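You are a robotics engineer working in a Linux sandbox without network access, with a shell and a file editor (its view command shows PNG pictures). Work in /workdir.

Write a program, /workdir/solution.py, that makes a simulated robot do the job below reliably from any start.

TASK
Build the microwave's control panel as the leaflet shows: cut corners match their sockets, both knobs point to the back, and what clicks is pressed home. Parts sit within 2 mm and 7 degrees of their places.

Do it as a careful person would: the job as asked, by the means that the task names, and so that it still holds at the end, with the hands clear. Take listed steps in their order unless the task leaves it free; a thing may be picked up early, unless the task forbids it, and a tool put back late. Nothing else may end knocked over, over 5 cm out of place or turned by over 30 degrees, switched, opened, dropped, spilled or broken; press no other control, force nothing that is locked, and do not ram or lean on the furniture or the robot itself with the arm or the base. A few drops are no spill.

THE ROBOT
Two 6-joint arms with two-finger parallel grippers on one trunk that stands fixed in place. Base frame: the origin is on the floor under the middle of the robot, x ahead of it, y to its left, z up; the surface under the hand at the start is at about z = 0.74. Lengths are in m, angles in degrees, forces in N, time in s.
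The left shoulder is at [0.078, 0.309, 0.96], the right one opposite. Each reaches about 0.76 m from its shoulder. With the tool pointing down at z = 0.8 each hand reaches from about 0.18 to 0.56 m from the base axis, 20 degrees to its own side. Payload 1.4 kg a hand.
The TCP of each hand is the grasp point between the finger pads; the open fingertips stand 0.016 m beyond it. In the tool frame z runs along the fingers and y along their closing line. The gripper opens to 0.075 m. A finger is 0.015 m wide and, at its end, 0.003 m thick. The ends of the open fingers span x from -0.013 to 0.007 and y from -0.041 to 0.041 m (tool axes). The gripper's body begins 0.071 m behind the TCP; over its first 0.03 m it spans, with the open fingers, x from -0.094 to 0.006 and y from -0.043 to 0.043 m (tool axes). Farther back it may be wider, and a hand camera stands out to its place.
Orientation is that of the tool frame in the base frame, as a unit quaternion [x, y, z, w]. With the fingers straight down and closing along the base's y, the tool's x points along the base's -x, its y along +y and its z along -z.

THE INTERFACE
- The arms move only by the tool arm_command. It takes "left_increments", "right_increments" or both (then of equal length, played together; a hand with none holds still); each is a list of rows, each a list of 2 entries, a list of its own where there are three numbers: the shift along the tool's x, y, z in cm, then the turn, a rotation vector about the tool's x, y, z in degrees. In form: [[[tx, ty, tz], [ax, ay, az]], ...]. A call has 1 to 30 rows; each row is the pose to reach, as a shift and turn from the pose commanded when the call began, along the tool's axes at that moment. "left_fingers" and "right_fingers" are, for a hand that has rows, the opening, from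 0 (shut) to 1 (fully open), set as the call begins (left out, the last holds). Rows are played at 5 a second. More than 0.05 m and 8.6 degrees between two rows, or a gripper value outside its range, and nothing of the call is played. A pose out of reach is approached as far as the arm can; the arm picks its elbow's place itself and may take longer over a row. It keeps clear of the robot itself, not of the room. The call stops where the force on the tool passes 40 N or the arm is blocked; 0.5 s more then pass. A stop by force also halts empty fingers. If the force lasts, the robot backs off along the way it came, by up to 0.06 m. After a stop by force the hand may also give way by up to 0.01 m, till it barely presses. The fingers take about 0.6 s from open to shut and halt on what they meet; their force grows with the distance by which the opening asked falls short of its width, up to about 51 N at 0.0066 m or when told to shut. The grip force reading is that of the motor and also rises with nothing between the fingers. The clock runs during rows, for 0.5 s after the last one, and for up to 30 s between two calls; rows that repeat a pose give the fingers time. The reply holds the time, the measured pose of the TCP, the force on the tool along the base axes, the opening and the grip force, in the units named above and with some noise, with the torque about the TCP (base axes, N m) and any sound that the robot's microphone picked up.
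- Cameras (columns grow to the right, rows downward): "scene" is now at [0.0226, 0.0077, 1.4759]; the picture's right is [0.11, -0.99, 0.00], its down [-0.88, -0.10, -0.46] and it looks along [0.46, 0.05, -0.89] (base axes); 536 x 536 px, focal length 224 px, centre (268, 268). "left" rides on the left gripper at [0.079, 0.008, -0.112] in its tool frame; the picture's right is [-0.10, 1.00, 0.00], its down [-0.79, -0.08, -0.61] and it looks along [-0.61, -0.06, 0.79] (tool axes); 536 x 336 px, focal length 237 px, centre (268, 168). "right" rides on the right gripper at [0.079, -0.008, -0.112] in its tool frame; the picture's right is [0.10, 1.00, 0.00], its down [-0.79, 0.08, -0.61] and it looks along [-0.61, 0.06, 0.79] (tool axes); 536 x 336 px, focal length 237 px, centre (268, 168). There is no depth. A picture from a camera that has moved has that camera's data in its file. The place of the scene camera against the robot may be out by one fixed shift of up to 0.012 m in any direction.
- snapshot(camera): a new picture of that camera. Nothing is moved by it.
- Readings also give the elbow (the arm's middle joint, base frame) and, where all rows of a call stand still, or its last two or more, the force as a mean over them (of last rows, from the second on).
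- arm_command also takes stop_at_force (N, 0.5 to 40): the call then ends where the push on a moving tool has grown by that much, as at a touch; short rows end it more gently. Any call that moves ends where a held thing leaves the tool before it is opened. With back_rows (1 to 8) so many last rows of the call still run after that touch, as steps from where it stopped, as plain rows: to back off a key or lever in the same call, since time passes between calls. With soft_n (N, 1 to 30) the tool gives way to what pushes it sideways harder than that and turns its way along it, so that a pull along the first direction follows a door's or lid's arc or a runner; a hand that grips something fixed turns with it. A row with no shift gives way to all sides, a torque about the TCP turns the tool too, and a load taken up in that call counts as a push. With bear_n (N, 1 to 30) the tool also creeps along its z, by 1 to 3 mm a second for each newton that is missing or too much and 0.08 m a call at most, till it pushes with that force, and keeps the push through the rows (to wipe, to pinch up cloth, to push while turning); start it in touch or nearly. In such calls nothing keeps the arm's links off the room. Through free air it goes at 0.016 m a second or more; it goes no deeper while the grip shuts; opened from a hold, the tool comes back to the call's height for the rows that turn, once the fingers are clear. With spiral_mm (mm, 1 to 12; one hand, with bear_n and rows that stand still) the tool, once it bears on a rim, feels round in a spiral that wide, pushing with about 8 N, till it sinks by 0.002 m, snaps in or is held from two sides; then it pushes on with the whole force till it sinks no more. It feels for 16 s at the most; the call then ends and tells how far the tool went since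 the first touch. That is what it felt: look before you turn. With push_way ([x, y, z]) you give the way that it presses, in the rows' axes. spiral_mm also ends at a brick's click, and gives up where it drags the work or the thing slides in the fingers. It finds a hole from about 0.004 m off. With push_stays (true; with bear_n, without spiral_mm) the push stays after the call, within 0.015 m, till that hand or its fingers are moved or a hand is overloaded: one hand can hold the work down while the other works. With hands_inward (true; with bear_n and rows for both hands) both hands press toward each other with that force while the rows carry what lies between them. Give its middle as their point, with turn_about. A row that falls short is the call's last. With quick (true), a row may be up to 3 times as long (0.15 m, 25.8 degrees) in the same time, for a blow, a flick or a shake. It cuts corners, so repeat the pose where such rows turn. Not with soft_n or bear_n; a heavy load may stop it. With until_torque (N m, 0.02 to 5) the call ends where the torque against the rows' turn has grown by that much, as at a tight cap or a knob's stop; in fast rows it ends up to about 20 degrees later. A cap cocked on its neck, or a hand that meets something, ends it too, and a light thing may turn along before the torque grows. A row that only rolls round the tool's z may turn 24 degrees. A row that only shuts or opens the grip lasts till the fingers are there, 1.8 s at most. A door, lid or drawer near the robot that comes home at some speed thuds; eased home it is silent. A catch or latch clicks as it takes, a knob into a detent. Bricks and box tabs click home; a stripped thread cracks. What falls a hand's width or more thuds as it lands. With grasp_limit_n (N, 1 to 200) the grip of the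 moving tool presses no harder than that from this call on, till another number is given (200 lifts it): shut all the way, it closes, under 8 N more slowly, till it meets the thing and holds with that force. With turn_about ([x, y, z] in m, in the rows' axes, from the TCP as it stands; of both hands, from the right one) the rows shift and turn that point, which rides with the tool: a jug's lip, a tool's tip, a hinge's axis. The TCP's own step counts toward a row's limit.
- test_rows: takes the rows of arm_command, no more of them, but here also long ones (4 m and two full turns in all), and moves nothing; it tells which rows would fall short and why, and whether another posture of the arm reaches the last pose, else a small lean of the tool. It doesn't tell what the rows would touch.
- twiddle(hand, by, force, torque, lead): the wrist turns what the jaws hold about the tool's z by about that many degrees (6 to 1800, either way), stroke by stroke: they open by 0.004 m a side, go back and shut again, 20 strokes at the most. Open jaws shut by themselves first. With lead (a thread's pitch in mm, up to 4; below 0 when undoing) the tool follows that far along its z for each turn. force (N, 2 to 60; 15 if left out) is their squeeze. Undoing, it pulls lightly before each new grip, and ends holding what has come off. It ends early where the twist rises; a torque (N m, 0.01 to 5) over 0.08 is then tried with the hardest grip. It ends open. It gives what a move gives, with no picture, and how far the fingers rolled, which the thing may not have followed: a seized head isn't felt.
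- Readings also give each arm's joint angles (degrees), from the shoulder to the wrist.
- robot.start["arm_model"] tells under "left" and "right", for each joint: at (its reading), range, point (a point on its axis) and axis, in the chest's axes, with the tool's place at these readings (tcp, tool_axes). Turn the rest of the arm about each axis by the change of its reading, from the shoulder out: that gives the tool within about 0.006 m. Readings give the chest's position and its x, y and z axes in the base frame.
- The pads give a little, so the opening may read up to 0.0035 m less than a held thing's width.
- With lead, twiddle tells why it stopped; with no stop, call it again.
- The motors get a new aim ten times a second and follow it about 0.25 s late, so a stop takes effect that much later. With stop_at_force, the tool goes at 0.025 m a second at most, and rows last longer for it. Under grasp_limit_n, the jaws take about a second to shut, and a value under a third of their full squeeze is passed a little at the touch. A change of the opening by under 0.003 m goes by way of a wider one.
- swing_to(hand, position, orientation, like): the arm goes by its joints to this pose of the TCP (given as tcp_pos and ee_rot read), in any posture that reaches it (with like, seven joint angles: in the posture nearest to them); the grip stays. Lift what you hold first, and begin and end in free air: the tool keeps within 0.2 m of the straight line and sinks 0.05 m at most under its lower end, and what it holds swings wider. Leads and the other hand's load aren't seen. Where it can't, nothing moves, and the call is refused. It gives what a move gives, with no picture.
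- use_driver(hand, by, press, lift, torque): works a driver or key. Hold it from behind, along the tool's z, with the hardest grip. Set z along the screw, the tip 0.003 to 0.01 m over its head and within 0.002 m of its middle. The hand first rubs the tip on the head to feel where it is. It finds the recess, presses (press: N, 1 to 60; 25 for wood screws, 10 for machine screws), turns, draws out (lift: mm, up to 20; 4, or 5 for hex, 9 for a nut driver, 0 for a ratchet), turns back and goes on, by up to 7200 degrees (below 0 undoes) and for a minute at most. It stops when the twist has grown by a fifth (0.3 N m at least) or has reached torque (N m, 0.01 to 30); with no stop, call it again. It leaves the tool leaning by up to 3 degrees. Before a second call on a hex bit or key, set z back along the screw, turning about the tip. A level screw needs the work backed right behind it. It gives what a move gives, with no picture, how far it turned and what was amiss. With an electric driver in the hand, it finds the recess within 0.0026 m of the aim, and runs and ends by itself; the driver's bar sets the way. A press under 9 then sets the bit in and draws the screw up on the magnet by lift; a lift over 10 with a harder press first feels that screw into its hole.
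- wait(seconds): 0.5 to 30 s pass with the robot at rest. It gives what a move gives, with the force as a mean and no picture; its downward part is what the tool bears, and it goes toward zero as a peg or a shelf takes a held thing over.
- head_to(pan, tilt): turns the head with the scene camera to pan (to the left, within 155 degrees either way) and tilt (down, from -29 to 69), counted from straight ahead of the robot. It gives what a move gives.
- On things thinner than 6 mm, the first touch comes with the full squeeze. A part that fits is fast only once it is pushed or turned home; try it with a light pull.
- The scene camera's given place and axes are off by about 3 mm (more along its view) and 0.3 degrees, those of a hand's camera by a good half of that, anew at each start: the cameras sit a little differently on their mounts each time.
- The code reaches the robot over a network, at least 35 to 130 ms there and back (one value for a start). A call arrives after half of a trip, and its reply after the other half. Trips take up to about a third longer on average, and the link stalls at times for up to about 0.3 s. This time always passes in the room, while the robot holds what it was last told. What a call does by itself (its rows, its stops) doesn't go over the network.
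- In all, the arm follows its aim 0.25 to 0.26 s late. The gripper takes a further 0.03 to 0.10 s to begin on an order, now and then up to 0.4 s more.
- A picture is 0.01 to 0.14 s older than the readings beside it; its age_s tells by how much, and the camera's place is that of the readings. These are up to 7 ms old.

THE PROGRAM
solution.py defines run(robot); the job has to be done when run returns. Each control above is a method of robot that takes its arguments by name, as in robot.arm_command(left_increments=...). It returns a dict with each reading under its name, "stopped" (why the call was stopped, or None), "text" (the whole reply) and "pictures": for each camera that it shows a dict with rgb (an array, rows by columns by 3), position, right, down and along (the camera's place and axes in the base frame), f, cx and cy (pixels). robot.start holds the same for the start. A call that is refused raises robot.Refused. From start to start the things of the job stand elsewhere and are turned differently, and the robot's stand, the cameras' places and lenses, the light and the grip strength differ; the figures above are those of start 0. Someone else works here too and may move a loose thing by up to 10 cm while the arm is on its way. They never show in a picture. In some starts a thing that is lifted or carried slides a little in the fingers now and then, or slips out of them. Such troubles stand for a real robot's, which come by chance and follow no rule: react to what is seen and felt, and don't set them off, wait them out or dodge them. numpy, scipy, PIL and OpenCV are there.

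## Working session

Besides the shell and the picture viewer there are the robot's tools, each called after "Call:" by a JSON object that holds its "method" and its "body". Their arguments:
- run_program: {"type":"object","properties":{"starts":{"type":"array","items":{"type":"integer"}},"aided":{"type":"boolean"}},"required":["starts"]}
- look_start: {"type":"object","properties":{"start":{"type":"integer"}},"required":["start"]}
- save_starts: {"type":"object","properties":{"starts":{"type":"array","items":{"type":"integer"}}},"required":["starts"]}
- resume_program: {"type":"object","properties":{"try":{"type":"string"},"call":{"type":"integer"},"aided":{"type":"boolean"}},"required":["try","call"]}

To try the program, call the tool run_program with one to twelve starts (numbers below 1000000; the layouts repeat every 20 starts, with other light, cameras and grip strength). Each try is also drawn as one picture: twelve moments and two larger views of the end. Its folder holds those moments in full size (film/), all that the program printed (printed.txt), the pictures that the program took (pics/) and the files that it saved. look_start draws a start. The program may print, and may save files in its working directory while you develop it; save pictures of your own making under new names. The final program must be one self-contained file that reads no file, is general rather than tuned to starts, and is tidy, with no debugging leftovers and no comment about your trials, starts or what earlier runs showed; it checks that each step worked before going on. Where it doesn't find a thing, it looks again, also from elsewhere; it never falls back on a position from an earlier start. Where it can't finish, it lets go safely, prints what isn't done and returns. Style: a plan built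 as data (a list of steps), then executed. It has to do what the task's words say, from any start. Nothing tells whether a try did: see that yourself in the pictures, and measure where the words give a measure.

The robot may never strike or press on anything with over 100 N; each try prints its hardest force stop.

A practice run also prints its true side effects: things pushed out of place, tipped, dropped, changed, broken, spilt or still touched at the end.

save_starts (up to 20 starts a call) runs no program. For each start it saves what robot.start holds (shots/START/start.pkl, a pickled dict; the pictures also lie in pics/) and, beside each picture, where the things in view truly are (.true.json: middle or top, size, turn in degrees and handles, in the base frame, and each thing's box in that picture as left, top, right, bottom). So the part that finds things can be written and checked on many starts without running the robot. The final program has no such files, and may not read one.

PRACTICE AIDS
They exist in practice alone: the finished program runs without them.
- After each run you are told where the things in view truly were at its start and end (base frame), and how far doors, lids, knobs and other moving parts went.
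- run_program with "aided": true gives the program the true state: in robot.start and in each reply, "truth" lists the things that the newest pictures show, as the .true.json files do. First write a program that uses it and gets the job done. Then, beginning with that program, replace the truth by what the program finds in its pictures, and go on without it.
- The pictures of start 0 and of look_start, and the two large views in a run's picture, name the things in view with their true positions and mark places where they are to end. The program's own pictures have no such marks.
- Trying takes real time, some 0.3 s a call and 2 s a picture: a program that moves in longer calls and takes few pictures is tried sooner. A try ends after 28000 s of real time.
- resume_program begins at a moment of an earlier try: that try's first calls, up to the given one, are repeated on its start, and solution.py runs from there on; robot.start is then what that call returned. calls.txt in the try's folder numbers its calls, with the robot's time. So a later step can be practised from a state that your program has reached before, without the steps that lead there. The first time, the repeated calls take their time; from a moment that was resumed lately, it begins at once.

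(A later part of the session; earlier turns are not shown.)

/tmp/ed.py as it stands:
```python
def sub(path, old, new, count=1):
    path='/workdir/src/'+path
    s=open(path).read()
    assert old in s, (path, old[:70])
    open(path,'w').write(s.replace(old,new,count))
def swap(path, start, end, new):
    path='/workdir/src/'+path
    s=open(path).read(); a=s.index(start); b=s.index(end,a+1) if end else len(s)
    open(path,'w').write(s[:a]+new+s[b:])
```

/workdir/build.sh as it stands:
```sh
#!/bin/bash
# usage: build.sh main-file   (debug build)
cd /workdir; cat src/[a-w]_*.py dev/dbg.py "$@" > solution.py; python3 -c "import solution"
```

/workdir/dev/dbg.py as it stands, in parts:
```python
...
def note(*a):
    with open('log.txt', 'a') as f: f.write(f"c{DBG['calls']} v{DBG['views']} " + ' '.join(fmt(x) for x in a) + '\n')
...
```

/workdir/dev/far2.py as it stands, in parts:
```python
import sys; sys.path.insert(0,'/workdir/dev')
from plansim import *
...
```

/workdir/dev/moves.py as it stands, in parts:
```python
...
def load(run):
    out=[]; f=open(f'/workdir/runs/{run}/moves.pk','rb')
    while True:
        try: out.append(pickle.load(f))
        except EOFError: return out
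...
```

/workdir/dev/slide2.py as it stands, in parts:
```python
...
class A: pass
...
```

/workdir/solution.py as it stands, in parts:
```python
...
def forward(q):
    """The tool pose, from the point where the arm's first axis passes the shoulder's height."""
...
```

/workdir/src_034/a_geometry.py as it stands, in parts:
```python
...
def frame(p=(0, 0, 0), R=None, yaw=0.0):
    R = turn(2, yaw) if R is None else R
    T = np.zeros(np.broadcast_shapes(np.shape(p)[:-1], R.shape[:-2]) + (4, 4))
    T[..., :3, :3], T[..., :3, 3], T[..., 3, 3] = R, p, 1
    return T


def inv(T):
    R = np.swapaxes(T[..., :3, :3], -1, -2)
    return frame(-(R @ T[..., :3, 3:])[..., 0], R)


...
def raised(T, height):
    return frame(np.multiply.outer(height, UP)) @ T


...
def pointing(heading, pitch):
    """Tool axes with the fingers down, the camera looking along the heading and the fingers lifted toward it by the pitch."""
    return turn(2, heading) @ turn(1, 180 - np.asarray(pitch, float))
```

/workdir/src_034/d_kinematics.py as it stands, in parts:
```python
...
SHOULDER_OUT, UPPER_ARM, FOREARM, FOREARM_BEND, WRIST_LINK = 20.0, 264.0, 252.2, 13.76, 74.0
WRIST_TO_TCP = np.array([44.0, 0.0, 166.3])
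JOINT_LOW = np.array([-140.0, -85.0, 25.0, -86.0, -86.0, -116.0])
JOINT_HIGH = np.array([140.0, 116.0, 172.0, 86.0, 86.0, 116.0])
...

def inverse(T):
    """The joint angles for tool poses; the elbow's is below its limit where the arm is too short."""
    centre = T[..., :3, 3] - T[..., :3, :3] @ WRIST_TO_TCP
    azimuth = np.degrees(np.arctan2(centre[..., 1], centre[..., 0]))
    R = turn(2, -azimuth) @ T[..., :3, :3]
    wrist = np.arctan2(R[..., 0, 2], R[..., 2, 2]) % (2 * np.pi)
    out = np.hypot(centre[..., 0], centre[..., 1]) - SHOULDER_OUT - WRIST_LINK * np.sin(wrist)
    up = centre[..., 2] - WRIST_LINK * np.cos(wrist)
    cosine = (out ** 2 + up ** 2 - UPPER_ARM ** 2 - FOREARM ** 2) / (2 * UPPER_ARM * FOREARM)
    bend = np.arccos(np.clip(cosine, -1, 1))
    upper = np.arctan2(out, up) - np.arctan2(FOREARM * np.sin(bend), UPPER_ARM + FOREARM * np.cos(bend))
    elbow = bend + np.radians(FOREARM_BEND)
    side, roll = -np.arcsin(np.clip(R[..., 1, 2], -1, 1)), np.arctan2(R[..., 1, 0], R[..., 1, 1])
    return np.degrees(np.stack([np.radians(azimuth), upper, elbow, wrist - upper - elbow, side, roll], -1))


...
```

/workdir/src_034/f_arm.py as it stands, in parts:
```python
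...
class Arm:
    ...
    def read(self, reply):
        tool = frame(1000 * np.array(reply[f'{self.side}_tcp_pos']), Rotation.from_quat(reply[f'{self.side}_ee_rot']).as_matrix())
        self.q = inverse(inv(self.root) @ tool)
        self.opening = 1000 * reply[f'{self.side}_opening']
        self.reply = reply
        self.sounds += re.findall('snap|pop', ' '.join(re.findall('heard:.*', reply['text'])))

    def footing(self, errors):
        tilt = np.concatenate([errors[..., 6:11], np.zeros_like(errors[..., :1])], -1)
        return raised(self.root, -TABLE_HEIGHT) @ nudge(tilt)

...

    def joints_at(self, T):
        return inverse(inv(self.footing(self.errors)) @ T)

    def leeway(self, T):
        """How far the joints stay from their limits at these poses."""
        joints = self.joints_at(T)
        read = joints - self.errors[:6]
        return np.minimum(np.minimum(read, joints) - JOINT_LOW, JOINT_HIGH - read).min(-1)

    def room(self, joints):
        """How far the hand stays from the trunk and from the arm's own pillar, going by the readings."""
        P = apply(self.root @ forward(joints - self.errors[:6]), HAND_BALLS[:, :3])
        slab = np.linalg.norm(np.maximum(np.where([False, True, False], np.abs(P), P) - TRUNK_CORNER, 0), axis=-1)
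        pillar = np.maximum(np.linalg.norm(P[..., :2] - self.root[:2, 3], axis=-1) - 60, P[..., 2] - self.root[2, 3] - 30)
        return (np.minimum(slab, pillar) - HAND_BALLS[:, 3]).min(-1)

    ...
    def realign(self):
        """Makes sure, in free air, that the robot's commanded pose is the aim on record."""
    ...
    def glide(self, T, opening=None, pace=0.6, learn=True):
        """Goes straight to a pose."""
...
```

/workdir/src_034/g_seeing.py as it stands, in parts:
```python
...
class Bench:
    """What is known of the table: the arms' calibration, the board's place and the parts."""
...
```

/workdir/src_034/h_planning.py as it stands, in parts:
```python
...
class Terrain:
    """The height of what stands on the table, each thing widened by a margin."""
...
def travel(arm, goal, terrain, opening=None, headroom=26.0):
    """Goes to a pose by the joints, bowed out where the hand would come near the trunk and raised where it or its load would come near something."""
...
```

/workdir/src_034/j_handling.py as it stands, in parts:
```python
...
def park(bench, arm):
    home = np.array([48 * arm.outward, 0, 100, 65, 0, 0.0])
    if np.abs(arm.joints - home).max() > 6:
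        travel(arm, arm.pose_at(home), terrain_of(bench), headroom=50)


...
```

```bash
cd /workdir && grep -n "PICK large" runs/034_start49/log.txt | head; awk '/PICK large/{f=1} f' runs/034_start49/log.txt | cut -c1-230 | head -60; cat dev/mv.py
```

```text
770:c807 v213 PICK large knob [774.04 -254.64] -65.89 right cost 4.68 width 38 opening 58.00 pitch 55.00 heading 4.05
790:c826 v217 PICK large knob [773.92 -251.77] -66.46 right cost 4.73 width 38 opening 58.00 pitch 55.00 heading 3.56
807:c843 v220 PICK large knob [778.37 -251.71] -65.80 right cost 5.05 width 38 opening 58.00 pitch 55.00 heading 14.32
820:c930 v246 PICK large knob [773.13 -254.92] -67.34 right cost 4.13 width 38 opening 58.00 pitch 52.00 heading 2.59
830:c987 v263 PICK large knob [768.98 -253.48] -65.00 right cost 3.84 width 38 opening 58.00 pitch 52.00 heading 5.04
844:c1062 v286 PICK large knob [772.74 -255.27] -61.62 right cost 4.16 width 38 opening 58.00 pitch 52.00 heading 8.36
850:c1087 v292 PICK large knob [771.72 -254.36] -64.50 right cost 4.03 width 38 opening 58.00 pitch 52.00 heading 5.37
c807 v213 PICK large knob [774.04 -254.64] -65.89 right cost 4.68 width 38 opening 58.00 pitch 55.00 heading 4.05
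c810 v214   inspect [773.92 -251.77 1.80] -66.46 0.85 [[e knob [783.00 -246.00 749.00] [740.00 758.00] -65.00 0]]
c810 v214   settle [0.74 -2.04 30.67]
c811 v214   settle [4.09 -1.79 4.89]
c812 v214   settle [-1.83 -1.11 -6.41]
c813 v214   settle [7.24 0.72 17.80]
c814 v214   settle [-5.85 -1.00 -13.42]
c816 v215   track [-0.40 -0.56 0.79 -0.08 -0.01 -1.79] 0.84 z 2.58 tool [-14.22 -0.76 -8.23 -1.53 -0.11 -1.05]
c816 v215   settle [1.45 -0.68 16.38]
c817 v215   settle [-1.66 -0.45 -1.98]
c818 v215   settle [0.33 -0.29 -0.06]
c819 v216   track [0.61 1.22 -1.24 -0.15 0.04 -12.43] 0.75 z 1.35 tool [-0.57 -4.55 -1.13 -10.09 -0.24 -7.00]
c819 v216   settle [-1.36 -4.34 1.18]
c820 v216   settle [-0.23 0.24 1.93]
c821 v216   settle [2.78 1.87 3.51]
c822 v216   settle [-0.34 1.40 0.44]
c823 v217   track [-0.83 1.12 -0.24 0.07 -0.05 -11.48] 0.72 z 1.10 tool [0.04 -4.02 -1.20 -9.92 -0.05 -6.20]
c823 v217   settle [-2.40 -3.30 0.68]
c823 v217 PRINT Taking up the large knob again: the right arm does not reach there.
c823 v217 TROUBLE the right arm does not reach there
c826 v217 PICK large knob [773.92 -251.77] -66.46 right cost 4.73 width 38 opening 58.00 pitch 55.00 heading 3.56
c829 v218   inspect [778.37 -251.71 2.86] -65.80 0.84 [[e knob [783.00 -246.00 749.00] [740.00 758.00] -65.00 0]]
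c829 v218   settle [-4.28 1.36 29.45]
c830 v218   settle [-1.70 -1.15 -8.54]
c831 v218   settle [-0.78 0.97 4.75]
c832 v218   settle [-5.91 -1.32 -10.10]
c833 v218   settle [-12.56 -1.72 -23.62]
c835 v219   track [-0.51 -0.95 1.58 0.20 0.01 1.02] 0.70 z 4.44 tool [10.93 1.22 -7.37 0.80 3.41 0.36]
c835 v219   settle [-12.42 0.10 -4.80]
c836 v219   settle [1.52 0.37 2.50]
c837 v219   settle [-0.14 -1.70 -0.17]
c838 v220   track [0.68 0.42 -1.79 -0.19 0.11 -5.69] 0.56 z 2.65 tool [-0.88 -2.71 -1.54 -4.62 0.18 -3.40]
c838 v220   settle [-0.76 -2.72 1.62]
c839 v220 TEXT [stopped in row 9 (right hand): the force on the tool passed its limit at 40 N (the readings are from after the stop); the commanded pose is now the measured one]
c839 v220 PRINT Taking up the large knob again: the right arm was stopped: stopped in row 9 (right hand): the force on the tool passed its limit at 40 N (the readings are from after the stop); the commanded pose is now the measure
c839 v220 TROUBLE the right arm was stopped: stopped in row 9 (right hand): the force on the tool passed its limit at 40 N (the readings are from after the stop); the commanded pose is now the measured one
c842 v220 NOTE realigned [0.05 -0.39 0.78 -0.40 -0.17 -0.12]
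c843 v220 PICK large knob [778.37 -251.71] -65.80 right cost 5.05 width 38 opening 58.00 pitch 55.00 heading 14.32
c846 v221   inspect [789.15 -237.87 2.81] -83.32 0.24 [[e knob [783.00 -246.00 749.00] [740.00 758.00] -65.00 0]]
c846 v221 PRINT Taking up the large knob again: the large knob is not where it was.
c846 v221 TROUBLE the large knob is not where it was
c864 v224 anchor left 25 0 0.60 947 [-0.89 1.64 0.71 -0.04 -0.24 -0.07]
c864 v225 gone fuse [707.67 228.11]
c876 v228 anchor left 25 0 0.76 1115 [2.23 0.33 -0.88 0.15 0.22 -0.26]
c879 v229 anchor left 25 0 0.64 623 [-0.68 -0.10 0.22 -0.40 0.12 -0.11]
c888 v232 anchor left 25 0 0.75 702 [0.58 0.23 -0.69 0.32 -0.07 0.15]
c914 v240 anchor right 25 0 0.80 849 [1.03 0.32 -0.30 0.22 0.06 -0.16]
c917 v241 anchor right 25 0 0.77 280 [-0.55 -0.48 0.06 0.02 -0.17 0.09]
c926 v244 anchor right 25 0 0.81 713 [-0.94 -0.10 1.77 -0.44 -0.03 -0.39]
c929 v246   saw large knob [773.13 -254.92] -67.34 382.97 [0.82]
c930 v246 PICK large knob [773.13 -254.92] -67.34 right cost 4.13 width 38 opening 58.00 pitch 52.00 heading 2.59
c933 v247   inspect [769.16 -260.72 0.35] -109.20 0.02 [[e knob [783.00 -246.00 749.00] [740.00 758.00] -65.00 0]]
c933 v247 PRINT Taking up the large knob again: the large knob is not where it was.
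c933 v247 TROUBLE the large knob is not where it was
c951 v251 anchor left 25 0 0.78 1001 [0.92 0.65 0.33 0.17 0.36 -0.17]
c954 v252 anchor left 25 0 0.63 171 [-1.14 0.54 -0.73 -0.18 -0.36 -0.02]
c960 v254 anchor left 25 1 0.74 324 [-2.30 -2.40 -1.09 0.42 -0.32 -0.04]
c963 v255 anchor left 25 0 0.82 718 [0.13 -0.29 -0.33 0.56 -0.03 0.22]
c980 v260 anchor right 25 0 0.73 354 [-0.32 1.27 0.75 -0.15 0.03 -0.10]
c986 v263   saw large knob [768.98 -253.48] -65.00 489.01 [0.85]
"""mv.py RUN c0 c1: aims vs readings"""
import pickle,sys,numpy as np
np.set_printoptions(precision=1,suppress=True,linewidth=200)
f=open(f'/workdir/runs/{sys.argv[1]}/moves.pk','rb')
try:
    while 1:
        m=pickle.load(f)
        if int(sys.argv[2])<=m['call']<=int(sys.argv[3]): print(m['call'],m['side'][0],len(m['aims']),'aim',m['aims'][-1],'q-aim',m['q']-m['aims'][-1],'sag',m['before'][2])
except EOFError: pass
```

```bash
cd /workdir && python3 dev/mv.py 034_start49 807 846; python3 dev/mv.py 034_start49 930 934
```

```text
809 r 16 aim [ 3.7 75.4 38.4  6.6  0.2  1.3] q-aim [ 0.3 -1.2  1.3 -0.4 -0.3 -0.3] sag [-0.  -0.1 -0.1 -0.1  0.  -0.1]
811 r 8 aim [ 4.8 78.7 38.5  3.3  1.   1.9] q-aim [-0.3 -0.5 -0.7  0.5 -0.4 -0.3] sag [-0.1  0.  -0.2  0.1  0.  -0.1]
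812 r 4 aim [ 4.9 76.6 39.8  3.2  1.1  1.9] q-aim [-0.3  1.5 -0.4  0.4 -0.4 -0.4] sag [-0.  -0.1 -0.1  0.   0.1 -0. ]
813 r 4 aim [ 4.9 76.4 38.7  3.2  1.1  1.9] q-aim [-0.2  0.5 -0.7  0.4 -0.4 -0.2] sag [ 0.  -0.2 -0.1  0.   0.1 -0. ]
814 r 6 aim [ 4.9 78.5 39.9  3.2  1.1  1.9] q-aim [-0.3 -0.4  0.8  0.  -0.4 -0.3] sag [-0.  -0.1  0.1  0.   0.1 -0. ]
815 r 6 aim [ 4.9 76.5 38.8  3.9  1.1  1.9] q-aim [-0.2  0.9  0.1  0.2 -0.4 -0.3] sag [-0.  -0.2 -0.1  0.   0.1 -0. ]
817 r 6 aim [ 5.4 79.8 40.1  1.6  2.9  3.2] q-aim [-0.3 -0.9  0.2  0.4 -0.4 -0.5] sag [ 0.  -0.2  0.  -0.1  0.1 -0. ]
818 r 3 aim [ 5.4 79.9 39.1  2.2  2.9  3.2] q-aim [-0.2 -0.7  0.4 -0.4 -0.2 -0.2] sag [ 0.  -0.1 -0.1 -0.1  0.1  0. ]
820 r 15 aim [ 8.1 84.1 30.2  8.2 15.2 12.2] q-aim [-0.2 -1.1  0.8 -0.2 -0.5 -0.4] sag [ 0.  -0.1 -0.1 -0.1  0.1  0. ]
821 r 3 aim [ 8.1 84.3 30.1  7.5 15.2 12.2] q-aim [-0.1 -0.3 -0.9  0.8 -0.2 -0.2] sag [ 0.  -0.  -0.2 -0.1  0.1  0. ]
822 r 4 aim [ 7.3 82.2 31.1  7.4 14.4 12.2] q-aim [ 0.2  0.4  0.8 -0.3 -0.1 -0.1] sag [ 0.  -0.2 -0.  -0.2  0.   0. ]
825 r 5 aim [ 7.3 78.  31.  11.4 14.4 12.2] q-aim [ 0.2  0.2 -0.5  1.4 -0.  -0. ] sag [ 0.   0.  -0.2 -0.   0.2  0. ]
828 r 6 aim [ 4.2 76.  33.9  9.6  0.4  1.3] q-aim [ 0.3  1.1 -0.7  0.6  0.2  0.5] sag [ 0.   0.  -0.2 -0.   0.2  0. ]
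830 r 8 aim [ 4.  84.  27.3  9.3 -0.3  0.7] q-aim [ 0.2 -0.1  0.6  0.   0.3  0.5] sag [-0.  -0.1 -0.  -0.1  0.1 -0. ]
831 r 5 aim [ 4.8 82.1 27.2 10.  -0.3  0.7] q-aim [-0.2 -0.2  2.4 -1.1  0.1  0.3] sag [-0.  -0.3 -0.1  0.   0.1 -0.1]
832 r 5 aim [ 4.  84.  27.  10.2  0.4  0.7] q-aim [ 0.2 -1.2  3.1 -1.  -0.7  0.1] sag [-0.  -0.1 -0.3  0.2  0.1 -0.1]
833 r 5 aim [ 4.8 84.2 26.8 10.3  0.5  0.7] q-aim [-0.2 -0.5  3.3  0.2 -0.2  0.3] sag [ 0.   0.1 -0.5  0.3  0.2 -0.1]
834 r 8 aim [ 4.8 82.4 26.6  9.5 -0.3  0.7] q-aim [-0.2 -0.6  6.1 -0.1  0.3  0.1] sag [ 0.  -0.  -0.6  0.2  0.1 -0.1]
836 r 7 aim [ 3.8 84.9 27.7  7.5 -1.3 -0. ] q-aim [ 0.2 -0.8  0.8  0.1  0.1  0.3] sag [ 0.   0.2 -0.8  0.2  0.1 -0.1]
837 r 3 aim [ 3.8 83.3 28.9  7.5 -0.6 -0. ] q-aim [ 0.1  0.9 -0.6  0.9 -0.5  0.2] sag [ 0.   0.1 -0.7  0.2  0.1 -0. ]
841 r 5 aim [ 5.2 78.8 32.4 10.1  4.   3.9] q-aim [-0.  -1.1  3.2 -2.7  0.1  0. ] sag [ 0.   0.  -0.5  0.2  0.1 -0. ]
845 r 6 aim [  1.8  79.9  27.9  13.8 -10.2  -6.4] q-aim [ 0.4 -0.8  0.6 -0.4  0.7  0.3] sag [ 0.   0.  -0.5  0.2  0.1 -0. ]
932 r 16 aim [ 3.9 80.2 26.4 16.9  0.7  1.7] q-aim [ 0.4 -1.2  0.3 -1.8  0.5  0.4] sag [-0.1 -0.   0.1 -0.  -0.  -0.1]
```

```bash
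cd /workdir && cat > dev/x_stretch.py <<'E'


def run(robot):
    bench = Bench(robot); arm = bench.arms[1]
    terrain = Terrain(None, [])
    def show(tag):
        r = arm.reply
        note(tag, 'aim', arm.aim[1:4], 'q', arm.q[1:4], 'J', [float(v) for v in r['right_joint angles']], 'tcp', 1000 * np.array(r['right_tcp_pos']), 'F', np.array(r['right_ft_force']), 't', r['clock'])
    def watch(tag):
        show(tag)
        for _ in range(3):
            arm.read(robot.wait(seconds=0.5)); show('    wait')
    def pose_for(elbow, z, pitch=53):
        xs = np.arange(600, 800, 0.2)
        T = frame(np.c_[xs, -270 + 0 * xs, z + 0 * xs], pointing(2, pitch))
        return T[np.abs(arm.joints_at(T)[:, 2] - elbow).argmin()]
    JOINT_LOW[2] = 14
    for elbow in (45, 38, 33, 29, 26, 22):
        try:
            travel(arm, pose_for(70, 110), terrain, 60)
            T = pose_for(elbow, 75)
            travel(arm, T, terrain, 60); watch(f'E{elbow} arrive')
            arm.glide(raised(T, -14), pace=0.2); watch('  down14')
            arm.glide(raised(T, -16), pace=0.2); watch('  down2')
        except Trouble as t:
            note('TROUBLE', t); watch('  after'); arm.realign()
    park(bench, arm)
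E
./build.sh dev/x_stretch.py
```

```text
(no output)
```

Call:
{"method": "run_program", "body": {"starts": [49], "aided": true}}

```text
start 49: the program ran to its end; ended at 106 s after 89 calls; force stops 2, the hardest at 40 N; side effects: none; picture: runs/035_start49/film.png
truly, at the start (base frame, m): power selector middle [0.488, 0.436, 0.758], turned 77.0 degrees; clockwork timer middle [0.581, 0.277, 0.758], turned 0.0 degrees; stop keycap middle [0.391, -0.269, 0.751], turned -37.0 degrees; start keycap middle [0.435, 0.085, 0.751], turned -52.0 degrees; door plunger middle [0.496, -0.31, 0.756], turned -51.0 degrees; display module middle [0.279, 0.244, 0.749], turned -93.0 degrees; relay middle [0.347, 0.353, 0.748], turned -176.0 degrees; buzzer middle [0.575, 0.066, 0.747], turned -25.0 degrees; line fuse middle [0.405, 0.161, 0.755], turned -65.0 degrees; microswitch middle [0.565, -0.077, 0.748], turned 159.0 degrees; microswitch middle [0.704, -0.247, 0.748], turned 179.0 degrees; fascia middle [0.654, -0.048, 0.748], turned 86.0 degrees; display bezel middle [0.38, -0.113, 0.746], turned 112.0 degrees; small knob middle [0.65, -0.264, 0.749], turned -155.0 degrees; large knob middle [0.783, -0.246, 0.749], turned -65.0 degrees; grooved block middle [0.405, 0.161, 0.747], turned -65.0 degrees
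truly, at the end (base frame, m): power selector middle [0.488, 0.436, 0.758], turned 77.0 degrees; clockwork timer middle [0.581, 0.277, 0.758], turned 0.0 degrees; start keycap middle [0.435, 0.085, 0.751], turned -52.0 degrees; door plunger middle [0.496, -0.31, 0.756], turned -51.0 degrees; display module middle [0.279, 0.244, 0.749], turned -93.0 degrees; relay middle [0.347, 0.353, 0.748], turned -176.0 degrees; line fuse middle [0.405, 0.161, 0.755], turned -65.0 degrees; microswitch middle [0.565, -0.077, 0.748], turned 159.0 degrees; microswitch middle [0.704, -0.247, 0.748], turned 179.0 degrees; fascia middle [0.654, -0.048, 0.748], turned 86.0 degrees; display bezel middle [0.38, -0.113, 0.746], turned 112.0 degrees; small knob middle [0.65, -0.264, 0.749], turned -155.0 degrees; large knob middle [0.783, -0.246, 0.749], turned -65.0 degrees; grooved block middle [0.405, 0.161, 0.747], turned -65.0 degrees
```

```bash
cd /workdir && cut -d' ' -f3- runs/035_start49/log.txt | sed -E 's/J \[[^ ]+ ([^ ]+) [^ ]+ ([^ ]+) ([^ ]+) [^]]*\]/J \1 \2 \3/' | cut -c1-190 | awk '!/wait/ || NR%1==0' | head -90
```

```text
E45 arrive aim [71.64 44.32 11.60] q [70.68 45.84 10.86] J 70.70 45.80 10.90 tcp [738.80 -270.50 810.80] F [-7.80 0.30 -0.40] t 5.90
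    wait aim [71.64 44.32 11.60] q [70.71 45.75 10.92] J 70.70 45.80 10.90 tcp [738.90 -270.50 810.90] F [-8.60 -0.30 0.50] t 6.90
    wait aim [71.64 44.32 11.60] q [70.74 45.67 10.97] J 70.70 45.80 10.90 tcp [739.00 -270.60 811.00] F [-8.90 0.80 -0.30] t 8.00
    wait aim [71.64 44.32 11.60] q [70.67 45.87 10.75] J 70.70 45.70 10.90 tcp [739.10 -270.70 811.10] F [-8.10 0.40 0.40] t 9.00
  down14 aim [72.98 44.75 8.92] q [72.06 45.11 9.59] J 72.20 44.80 9.80 tcp [742.10 -270.30 803.70] F [-6.10 0.20 1.30] t 10.60
    wait aim [72.98 44.75 8.92] q [72.09 45.03 9.65] J 72.20 44.80 9.80 tcp [742.20 -270.30 803.80] F [-6.30 -1.20 1.30] t 11.60
    wait aim [72.98 44.75 8.92] q [72.35 44.35 10.07] J 72.30 44.60 9.80 tcp [743.00 -270.70 804.50] F [1.80 0.20 0.30] t 12.70
    wait aim [72.98 44.75 8.92] q [72.35 44.45 9.97] J 72.30 44.70 9.80 tcp [742.90 -270.70 804.10] F [-2.90 0.30 -0.50] t 13.70
  down2 aim [72.98 46.32 8.56] q [72.71 46.22 8.76] J 72.80 46.00 8.90 tcp [738.20 -270.60 790.70] F [2.30 0.00 0.30] t 15.10
    wait aim [72.98 46.32 8.56] q [72.76 46.05 8.98] J 72.80 46.10 8.90 tcp [738.10 -270.90 790.70] F [1.50 -0.50 0.70] t 16.10
    wait aim [72.98 46.32 8.56] q [72.77 46.05 8.97] J 72.80 46.10 8.90 tcp [738.10 -270.90 790.60] F [1.50 -0.20 0.50] t 17.20
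    wait aim [72.98 46.32 8.56] q [72.73 46.13 8.93] J 72.80 46.10 8.90 tcp [738.00 -271.00 790.60] F [1.40 1.30 0.50] t 18.20
E38 arrive aim [75.03 37.22 15.17] q [73.71 39.32 14.35] J 73.70 39.30 14.40 tcp [746.00 -271.10 812.50] F [-8.20 -1.20 0.10] t 22.10
    wait aim [75.03 37.22 15.17] q [73.76 38.82 14.45] J 73.70 38.90 14.30 tcp [747.50 -270.90 815.30] F [-8.90 -0.20 1.10] t 23.10
    wait aim [75.03 37.22 15.17] q [73.80 38.71 14.51] J 73.70 38.90 14.30 tcp [747.60 -271.00 815.40] F [-8.60 0.30 -0.40] t 24.20
    wait aim [75.03 37.22 15.17] q [73.80 38.71 14.53] J 73.70 38.90 14.40 tcp [747.60 -271.00 815.50] F [-8.40 0.60 0.60] t 25.20
  down14 aim [76.42 37.22 12.34] q [75.03 38.28 12.02] J 75.10 38.00 12.30 tcp [753.80 -269.80 811.50] F [-8.70 -0.10 1.50] t 27.10
    wait aim [76.42 37.22 12.34] q [75.12 38.23 12.14] J 75.20 38.10 12.20 tcp [753.40 -269.80 810.50] F [-5.30 -0.20 0.30] t 28.10
    wait aim [76.42 37.22 12.34] q [75.12 38.24 12.12] J 75.20 38.00 12.20 tcp [753.40 -269.80 810.40] F [-5.10 -0.70 0.80] t 29.20
    wait aim [76.42 37.22 12.34] q [75.18 38.13 12.17] J 75.20 38.00 12.20 tcp [753.50 -269.80 810.40] F [-5.60 -0.20 1.40] t 30.20
  down2 aim [76.77 39.25 13.21] q [76.12 40.13 12.31] J 76.30 39.80 12.60 tcp [742.50 -271.10 784.60] F [1.80 -0.20 1.10] t 32.00
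    wait aim [76.77 39.25 13.21] q [76.13 40.14 12.29] J 76.30 39.80 12.60 tcp [742.50 -271.20 784.50] F [0.40 0.10 1.00] t 33.00
    wait aim [76.77 39.25 13.21] q [76.31 39.70 12.65] J 76.30 39.70 12.60 tcp [742.60 -271.30 784.50] F [2.40 1.10 0.30] t 34.10
    wait aim [76.77 39.25 13.21] q [76.27 39.80 12.59] J 76.30 39.70 12.60 tcp [742.50 -271.30 784.40] F [1.70 1.00 -0.10] t 35.10
E33 arrive aim [77.57 32.07 17.99] q [76.85 33.38 16.89] J 76.70 33.80 16.60 tcp [752.00 -266.40 811.50] F [-5.80 -0.20 -0.50] t 39.40
    wait aim [77.57 32.07 17.99] q [76.84 33.59 16.86] J 76.80 33.60 16.90 tcp [751.40 -266.40 810.30] F [-7.70 -0.70 1.10] t 40.40
    wait aim [77.57 32.07 17.99] q [76.89 33.45 16.94] J 76.80 33.60 16.90 tcp [751.50 -266.40 810.40] F [-8.30 -0.40 0.30] t 41.50
    wait aim [77.57 32.07 17.99] q [76.95 33.31 17.02] J 76.80 33.50 16.90 tcp [751.60 -266.30 810.50] F [-6.40 -0.30 0.10] t 42.50
  down14 aim [78.61 34.34 15.03] q [77.81 34.59 15.50] J 77.80 34.60 15.40 tcp [749.50 -271.70 795.50] F [-4.90 0.20 1.10] t 44.10
    wait aim [78.61 34.34 15.03] q [77.87 34.47 15.56] J 77.80 34.60 15.40 tcp [749.60 -271.80 795.50] F [-4.50 -0.70 0.30] t 45.10
    wait aim [78.61 34.34 15.03] q [77.87 34.48 15.55] J 77.80 34.60 15.40 tcp [749.60 -271.90 795.50] F [-4.90 -0.30 0.60] t 46.20
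    wait aim [78.61 34.34 15.03] q [77.70 34.89 15.20] J 77.80 34.60 15.40 tcp [749.60 -272.00 795.50] F [-4.00 0.40 0.70] t 47.30
  down2 aim [78.79 32.91 14.65] q [77.71 34.64 14.67] J 77.70 34.60 14.70 tcp [752.20 -271.40 798.70] F [-5.60 0.10 2.00] t 48.60
    wait aim [78.79 32.91 14.65] q [77.77 34.50 14.76] J 77.70 34.60 14.70 tcp [752.30 -271.40 798.80] F [-5.60 -0.10 0.70] t 49.70
    wait aim [78.79 32.91 14.65] q [77.76 34.49 14.77] J 77.70 34.60 14.70 tcp [752.30 -271.40 798.90] F [-6.40 -0.60 -0.40] t 50.70
    wait aim [78.79 32.91 14.65] q [77.81 34.36 14.85] J 77.70 34.60 14.70 tcp [752.40 -271.40 799.00] F [-4.80 -0.40 0.50] t 51.80
E29 arrive aim [79.63 27.65 20.13] q [76.39 32.58 16.10] J 76.70 32.00 16.50 tcp [758.60 -269.80 825.20] F [-10.90 -0.30 0.50] t 56.20
    wait aim [79.63 27.65 20.13] q [76.85 32.25 17.25] J 77.00 31.90 17.40 tcp [755.10 -269.90 818.70] F [-10.30 -0.20 0.80] t 57.30
    wait aim [79.63 27.65 20.13] q [76.91 31.62 17.36] J 77.00 31.40 17.40 tcp [756.80 -269.80 822.30] F [-9.60 -0.50 0.20] t 58.30
    wait aim [79.63 27.65 20.13] q [76.98 31.49 17.43] J 77.00 31.40 17.40 tcp [756.90 -269.90 822.30] F [-9.30 0.00 1.00] t 59.40
  down14 aim [80.81 28.66 17.01] q [79.93 29.68 16.64] J 79.80 29.80 16.70 tcp [758.10 -271.20 802.90] F [-7.00 0.40 2.00] t 61.30
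    wait aim [80.81 28.66 17.01] q [79.92 29.68 16.65] J 79.80 29.80 16.70 tcp [758.10 -271.20 803.00] F [-6.60 -0.70 0.90] t 62.40
    wait aim [80.81 28.66 17.01] q [79.99 29.51 16.75] J 79.80 29.80 16.70 tcp [758.20 -271.30 803.10] F [-6.10 0.10 0.20] t 63.40
    wait aim [80.81 28.66 17.01] q [79.99 29.51 16.75] J 79.90 29.80 16.70 tcp [758.20 -271.30 803.10] F [-6.30 -0.50 0.60] t 64.50
  down2 aim [78.84 30.43 18.00] q [79.07 29.72 18.49] J 79.20 29.50 18.70 tcp [754.40 -268.50 807.40] F [-11.90 -0.40 0.90] t 65.80
    wait aim [78.84 30.43 18.00] q [79.36 29.17 19.10] J 79.20 29.60 18.80 tcp [753.60 -268.30 806.20] F [-14.40 -0.80 1.40] t 66.90
    wait aim [78.84 30.43 18.00] q [79.29 29.35 18.99] J 79.20 29.60 18.80 tcp [753.50 -268.30 806.00] F [-14.30 -0.90 0.00] t 67.90
    wait aim [78.84 30.43 18.00] q [79.30 29.36 18.98] J 79.20 29.60 18.80 tcp [753.50 -268.20 805.90] F [-13.80 -0.20 0.10] t 69.00
E26 arrive aim [81.24 24.89 21.63] q [78.76 27.20 19.27] J 78.90 27.00 19.40 tcp [761.30 -269.40 827.20] F [-8.80 -0.20 1.50] t 73.80
    wait aim [81.24 24.89 21.63] q [79.03 27.87 19.61] J 79.30 27.20 20.00 tcp [757.40 -269.60 818.10] F [-9.80 -1.00 0.60] t 74.90
    wait aim [81.24 24.89 21.63] q [79.58 32.26 20.47] J 79.70 31.90 20.60 tcp [736.90 -270.40 778.00] F [-33.60 -1.40 1.00] t 76.00
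    wait aim [81.24 24.89 21.63] q [79.55 33.03 20.29] J 79.80 32.60 20.60 tcp [734.50 -270.80 773.50] F [-38.50 -1.00 0.50] t 77.00
TEXT [stopped in row 10 (right hand): the force on the tool passed its limit at 40 N (the readings are from after the stop); the commanded pose is now the measured one]
TROUBLE the right arm was stopped: stopped in row 10 (right hand): the force on the tool passed its limit at 40 N (the readings are from after the stop); the commanded pose is now the measur
  after aim [80.91 29.66 18.34] q [80.91 29.66 18.34] J 80.80 29.90 18.10 tcp [749.90 -270.50 786.60] F [-5.00 -0.10 1.60] t 79.50
    wait aim [80.91 29.66 18.34] q [81.88 28.78 18.67] J 81.90 28.70 18.80 tcp [749.20 -270.50 780.70] F [8.00 -0.20 -1.30] t 80.50
    wait aim [80.91 29.66 18.34] q [81.79 28.94 18.60] J 81.90 28.70 18.80 tcp [749.10 -270.50 780.80] F [9.00 0.60 -1.60] t 81.60
    wait aim [80.91 29.66 18.34] q [81.78 28.95 18.60] J 81.90 28.70 18.70 tcp [749.10 -270.60 780.80] F [8.20 1.00 -1.60] t 82.60
NOTE realigned [-0.02 0.82 -0.65 0.14 0.03 0.10]
E22 arrive aim [83.31 20.83 23.73] q [80.67 22.12 20.23] J 80.60 22.30 20.20 tcp [769.60 -268.90 839.20] F [-6.00 -0.60 4.00] t 88.30
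    wait aim [83.31 20.83 23.73] q [77.86 27.05 16.52] J 77.80 27.20 16.40 tcp [771.80 -269.50 847.60] F [-30.00 -0.50 5.70] t 89.30
    wait aim [83.31 20.83 23.73] q [79.60 29.41 16.99] J 79.70 29.20 17.10 tcp [758.80 -269.30 807.80] F [3.90 0.30 -1.40] t 90.20
    wait aim [83.31 20.83 23.73] q [79.51 28.66 17.31] J 79.70 28.30 17.50 tcp [760.60 -269.10 813.40] F [8.10 1.10 -1.60] t 91.20
  down14 aim [84.06 22.85 21.32] q [78.24 31.94 13.52] J 78.30 31.80 13.60 tcp [764.10 -271.10 815.70] F [-5.80 0.50 -0.10] t 93.00
    wait aim [84.06 22.85 21.32] q [78.37 31.65 13.68] J 78.40 31.70 13.60 tcp [764.30 -271.00 815.80] F [-3.50 0.20 -0.10] t 94.00
    wait aim [84.06 22.85 21.32] q [78.37 31.65 13.68] J 78.40 31.70 13.60 tcp [764.30 -271.00 815.80] F [-3.10 0.20 0.40] t 95.10
    wait aim [84.06 22.85 21.32] q [78.43 31.50 13.76] J 78.40 31.60 13.60 tcp [764.40 -271.10 815.90] F [-3.90 0.50 -0.50] t 96.10
  down2 aim [84.41 22.82 21.22] q [79.25 30.17 14.48] J 79.40 29.90 14.60 tcp [764.80 -272.30 813.80] F [-3.00 -0.10 -1.10] t 98.30
    wait aim [84.41 22.82 21.22] q [79.25 30.17 14.48] J 79.40 29.80 14.60 tcp [764.80 -272.30 813.80] F [-3.40 -0.10 -0.50] t 99.30
    wait aim [84.41 22.82 21.22] q [79.33 30.01 14.56] J 79.40 29.80 14.60 tcp [764.90 -272.30 813.80] F [-3.50 -0.30 0.80] t 100.40
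    wait aim [84.41 22.82 21.22] q [79.33 30.01 14.56] J 79.40 29.80 14.60 tcp [764.90 -272.30 813.80] F [-4.50 0.00 -0.10] t 101.40
```

```bash
cd /workdir && cat > dev/lag.py <<'E'
import pickle,glob,sys,numpy as np
sys.path.insert(0,'/workdir')
from solution import forward
np.set_printoptions(precision=2,suppress=True,linewidth=200)
M=[]
for p in glob.glob('/workdir/runs/03[0-5]_*/moves.pk')+glob.glob('/workdir/runs/029_*/moves.pk'):
    f=open(p,'rb')
    try:
        while 1:
            m=pickle.load(f)
            if m['learn'] and not m['held']: M.append(m)
    except EOFError: pass
e=np.array([m['aims'][-1][2] for m in M]); lag=np.array([m['aims'][-1]-m['q'] for m in M]); way=np.array([m['way'] for m in M]); mv=np.array([m['moved'] for m in M])
size=np.array([np.linalg.norm(forward(m['goal'])[:3,3]-forward(m['before'][4])[:3,3]) for m in M])
err=np.array([forward(m['joints'])[:3,3]-forward(m['goal'])[:3,3] for m in M])
for lo,hi in ((20,31),(31,37),(37,44),(44,52),(52,62),(62,75),(75,95),(95,130),(130,175)):
  for name,s in (('small',size<8),('big',size>=8)):
    k=(e>=lo)&(e<hi)&s
    if k.sum()<3: continue
    out=[]
    for j in (1,2,3):
        kk=k&mv[:,j]; A=np.c_[way[kk,j],np.ones(kk.sum())]; c=np.linalg.lstsq(A,lag[kk,j],rcond=None)[0]
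        out.append(f"j{j+1} fr {c[0]:5.2f} sag {c[1]:5.2f} sd {np.std(lag[kk,j]-A@c):.2f}")
    print(lo,hi,name,k.sum(),' | '.join(out),'zerr',np.sqrt((err[k,2]**2).mean()).round(1),'xy',np.sqrt((err[k,:2]**2).sum(1).mean()).round(1))
E
python3 dev/lag.py
```

```text
20 31 small 30 j2 fr  0.87 sag  0.16 sd 0.47 | j3 fr  0.50 sag -0.65 sd 1.12 | j4 fr  0.52 sag  0.33 sd 0.77 zerr 3.9 xy 2.2
20 31 big 31 j2 fr  0.56 sag  0.99 sd 1.27 | j3 fr  0.87 sag -1.19 sd 2.17 | j4 fr  1.21 sag  1.27 sd 1.66 zerr 10.3 xy 5.5
31 37 small 29 j2 fr  1.04 sag  0.08 sd 0.43 | j3 fr  0.47 sag -0.31 sd 0.98 | j4 fr  0.38 sag  0.06 sd 0.55 zerr 3.7 xy 2.0
31 37 big 106 j2 fr  0.95 sag -0.36 sd 0.53 | j3 fr  0.87 sag  0.84 sd 1.17 | j4 fr  0.25 sag -0.27 sd 0.63 zerr 4.0 xy 2.6
37 44 small 108 j2 fr  0.93 sag -0.17 sd 0.39 | j3 fr  0.47 sag  0.12 sd 0.86 | j4 fr  0.48 sag -0.14 sd 0.51 zerr 4.0 xy 2.1
37 44 big 301 j2 fr  0.89 sag -0.11 sd 0.44 | j3 fr  0.33 sag -0.01 sd 0.83 | j4 fr  0.30 sag -0.03 sd 0.50 zerr 4.0 xy 2.5
44 52 small 171 j2 fr  0.93 sag -0.04 sd 0.32 | j3 fr  0.45 sag -0.08 sd 0.52 | j4 fr  0.34 sag -0.06 sd 0.40 zerr 2.1 xy 1.6
44 52 big 467 j2 fr  0.87 sag -0.06 sd 0.36 | j3 fr  0.26 sag -0.09 sd 0.63 | j4 fr  0.27 sag -0.04 sd 0.46 zerr 3.6 xy 2.6
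52 62 small 155 j2 fr  0.94 sag  0.01 sd 0.39 | j3 fr  0.39 sag -0.01 sd 0.51 | j4 fr  0.40 sag -0.02 sd 0.43 zerr 2.4 xy 1.7
52 62 big 446 j2 fr  0.88 sag -0.07 sd 0.37 | j3 fr  0.35 sag  0.02 sd 0.63 | j4 fr  0.45 sag  0.07 sd 0.45 zerr 3.1 xy 2.4
62 75 small 87 j2 fr  0.84 sag -0.04 sd 0.23 | j3 fr  0.43 sag -0.09 sd 0.47 | j4 fr  0.30 sag -0.05 sd 0.28 zerr 2.1 xy 1.9
62 75 big 848 j2 fr  0.77 sag -0.03 sd 0.30 | j3 fr  0.43 sag -0.07 sd 0.46 | j4 fr  0.41 sag  0.06 sd 0.46 zerr 2.5 xy 2.2
75 95 small 82 j2 fr  0.82 sag -0.12 sd 0.24 | j3 fr  0.43 sag -0.16 sd 0.33 | j4 fr  0.31 sag  0.01 sd 0.29 zerr 1.4 xy 1.7
75 95 big 709 j2 fr  0.71 sag -0.01 sd 0.24 | j3 fr  0.42 sag -0.12 sd 0.29 | j4 fr  0.35 sag  0.04 sd 0.25 zerr 1.4 xy 1.6
95 130 small 103 j2 fr  0.77 sag -0.10 sd 0.17 | j3 fr  0.39 sag -0.10 sd 0.23 | j4 fr  0.29 sag -0.03 sd 0.25 zerr 1.1 xy 1.7
95 130 big 1268 j2 fr  0.63 sag  0.01 sd 0.23 | j3 fr  0.47 sag -0.08 sd 0.34 | j4 fr  0.34 sag -0.02 sd 0.33 zerr 1.6 xy 1.7
130 175 small 37 j2 fr  0.62 sag -0.06 sd 0.18 | j3 fr  0.39 sag -0.10 sd 0.21 | j4 fr  0.30 sag -0.06 sd 0.23 zerr 1.3 xy 1.8
130 175 big 125 j2 fr  0.48 sag  0.01 sd 0.18 | j3 fr  0.35 sag -0.02 sd 0.20 | j4 fr  0.30 sag -0.09 sd 0.28 zerr 1.4 xy 1.8
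```

```bash
cd /workdir
python3 - <<'E'
import sys; sys.path.insert(0,'/workdir/dev')
from ed import *
sub('d_kinematics.py','-85.0, 25.0,','-85.0, 31.0,')
sub('d_kinematics.py','''def inverse(T):
    """The joint angles for tool poses; the elbow's is below its limit where the arm is too short."""''','''def inverse(T, straightest=FOREARM_BEND):
    """The joint angles for tool poses. The arm stops short where its elbow would have to be straighter than allowed."""''')
sub('d_kinematics.py','bend = np.arccos(np.clip(cosine, -1, 1))','bend = np.maximum(np.arccos(np.clip(cosine, -1, 1)), np.radians(straightest - FOREARM_BEND))')
swap('f_arm.py','    def joints_at(self, T):','    def room(self, joints):','''    def joints_at(self, T):
        """The true joint angles for these poses. The elbow is kept bent, as the stretched arm cannot be steered."""
        return inverse(inv(self.footing(self.errors)) @ T, JOINT_LOW[2] + self.errors[2])

    def leeway(self, T):
        """How far the joints stay from their limits at these poses."""
        read = inverse(inv(self.footing(self.errors)) @ T) - self.errors[:6]
        return np.minimum(read - JOINT_LOW, JOINT_HIGH - read).min(-1)

''')
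E
cat dev/ed.py; grep -n "def joints_at" -A14 src/f_arm.py; python3 - <<'E'
import pickle
s=pickle.load(open('/workdir/shots/9/start.pkl','rb')); print(list(s.keys()))
E
sed -n 1,12p runs/034_start49/calls.txt | cut -c1-200
```

```text
def sub(path, old, new, count=1):
    path='/workdir/src/'+path
    s=open(path).read()
    assert old in s, (path, old[:70])
    open(path,'w').write(s.replace(old,new,count))
def swap(path, start, end, new):
    path='/workdir/src/'+path
    s=open(path).read(); a=s.index(start); b=s.index(end,a+1) if end else len(s)
    open(path,'w').write(s[:a]+new+s[b:])
80:    def joints_at(self, T):
81-        """The true joint angles for these poses. The elbow is kept bent, as the stretched arm cannot be steered."""
82-        return inverse(inv(self.footing(self.errors)) @ T, JOINT_LOW[2] + self.errors[2])
83-
84-    def leeway(self, T):
85-        """How far the joints stay from their limits at these poses."""
86-        read = inverse(inv(self.footing(self.errors)) @ T) - self.errors[:6]
87-        return np.minimum(read - JOINT_LOW, JOINT_HIGH - read).min(-1)
88-
89-    def room(self, joints):
90-        """How far the hand stays from the trunk and from the arm's own pillar, going by the readings."""
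91-        P = apply(self.root @ forward(joints - self.errors[:6]), HAND_BALLS[:, :3])
92-        slab = np.linalg.norm(np.maximum(np.where([False, True, False], np.abs(P), P) - TRUNK_CORNER, 0), axis=-1)
93-        pillar = np.maximum(np.linalg.norm(P[..., :2] - self.root[:2, 3], axis=-1) - 60, P[..., 2] - self.root[2, 3] - 30)
94-        return (np.minimum(slab, pillar) - HAND_BALLS[:, 3]).min(-1)
['stopped', 'text', 'clock', 'left_tcp_pos', 'left_ee_rot', 'left_ft_force', 'left_moment', 'left_opening', 'left_grasp_force', 'left_joint angles', 'left_elbow', 'right_tcp_pos', 'right_ee_rot', 'right_ft_force', 'right_moment', 'right_opening', 'right_grasp_force', 'right_joint angles', 'right_elbow', 'chest position', 'chest axes', 'head pan, tilt', 'pictures', 'arm_model']
1 0.1 s snapshot
2 0.4 s test_rows
3 3.6 s arm_command
4 3.6 s snapshot
5 4.0 s test_rows
6 7.1 s arm_command
7 7.2 s test_rows
8 12.1 s arm_command
9 12.1 s snapshot
10 13.2 s test_rows
11 14.9 s arm_command
12 15.0 s snapshot
```

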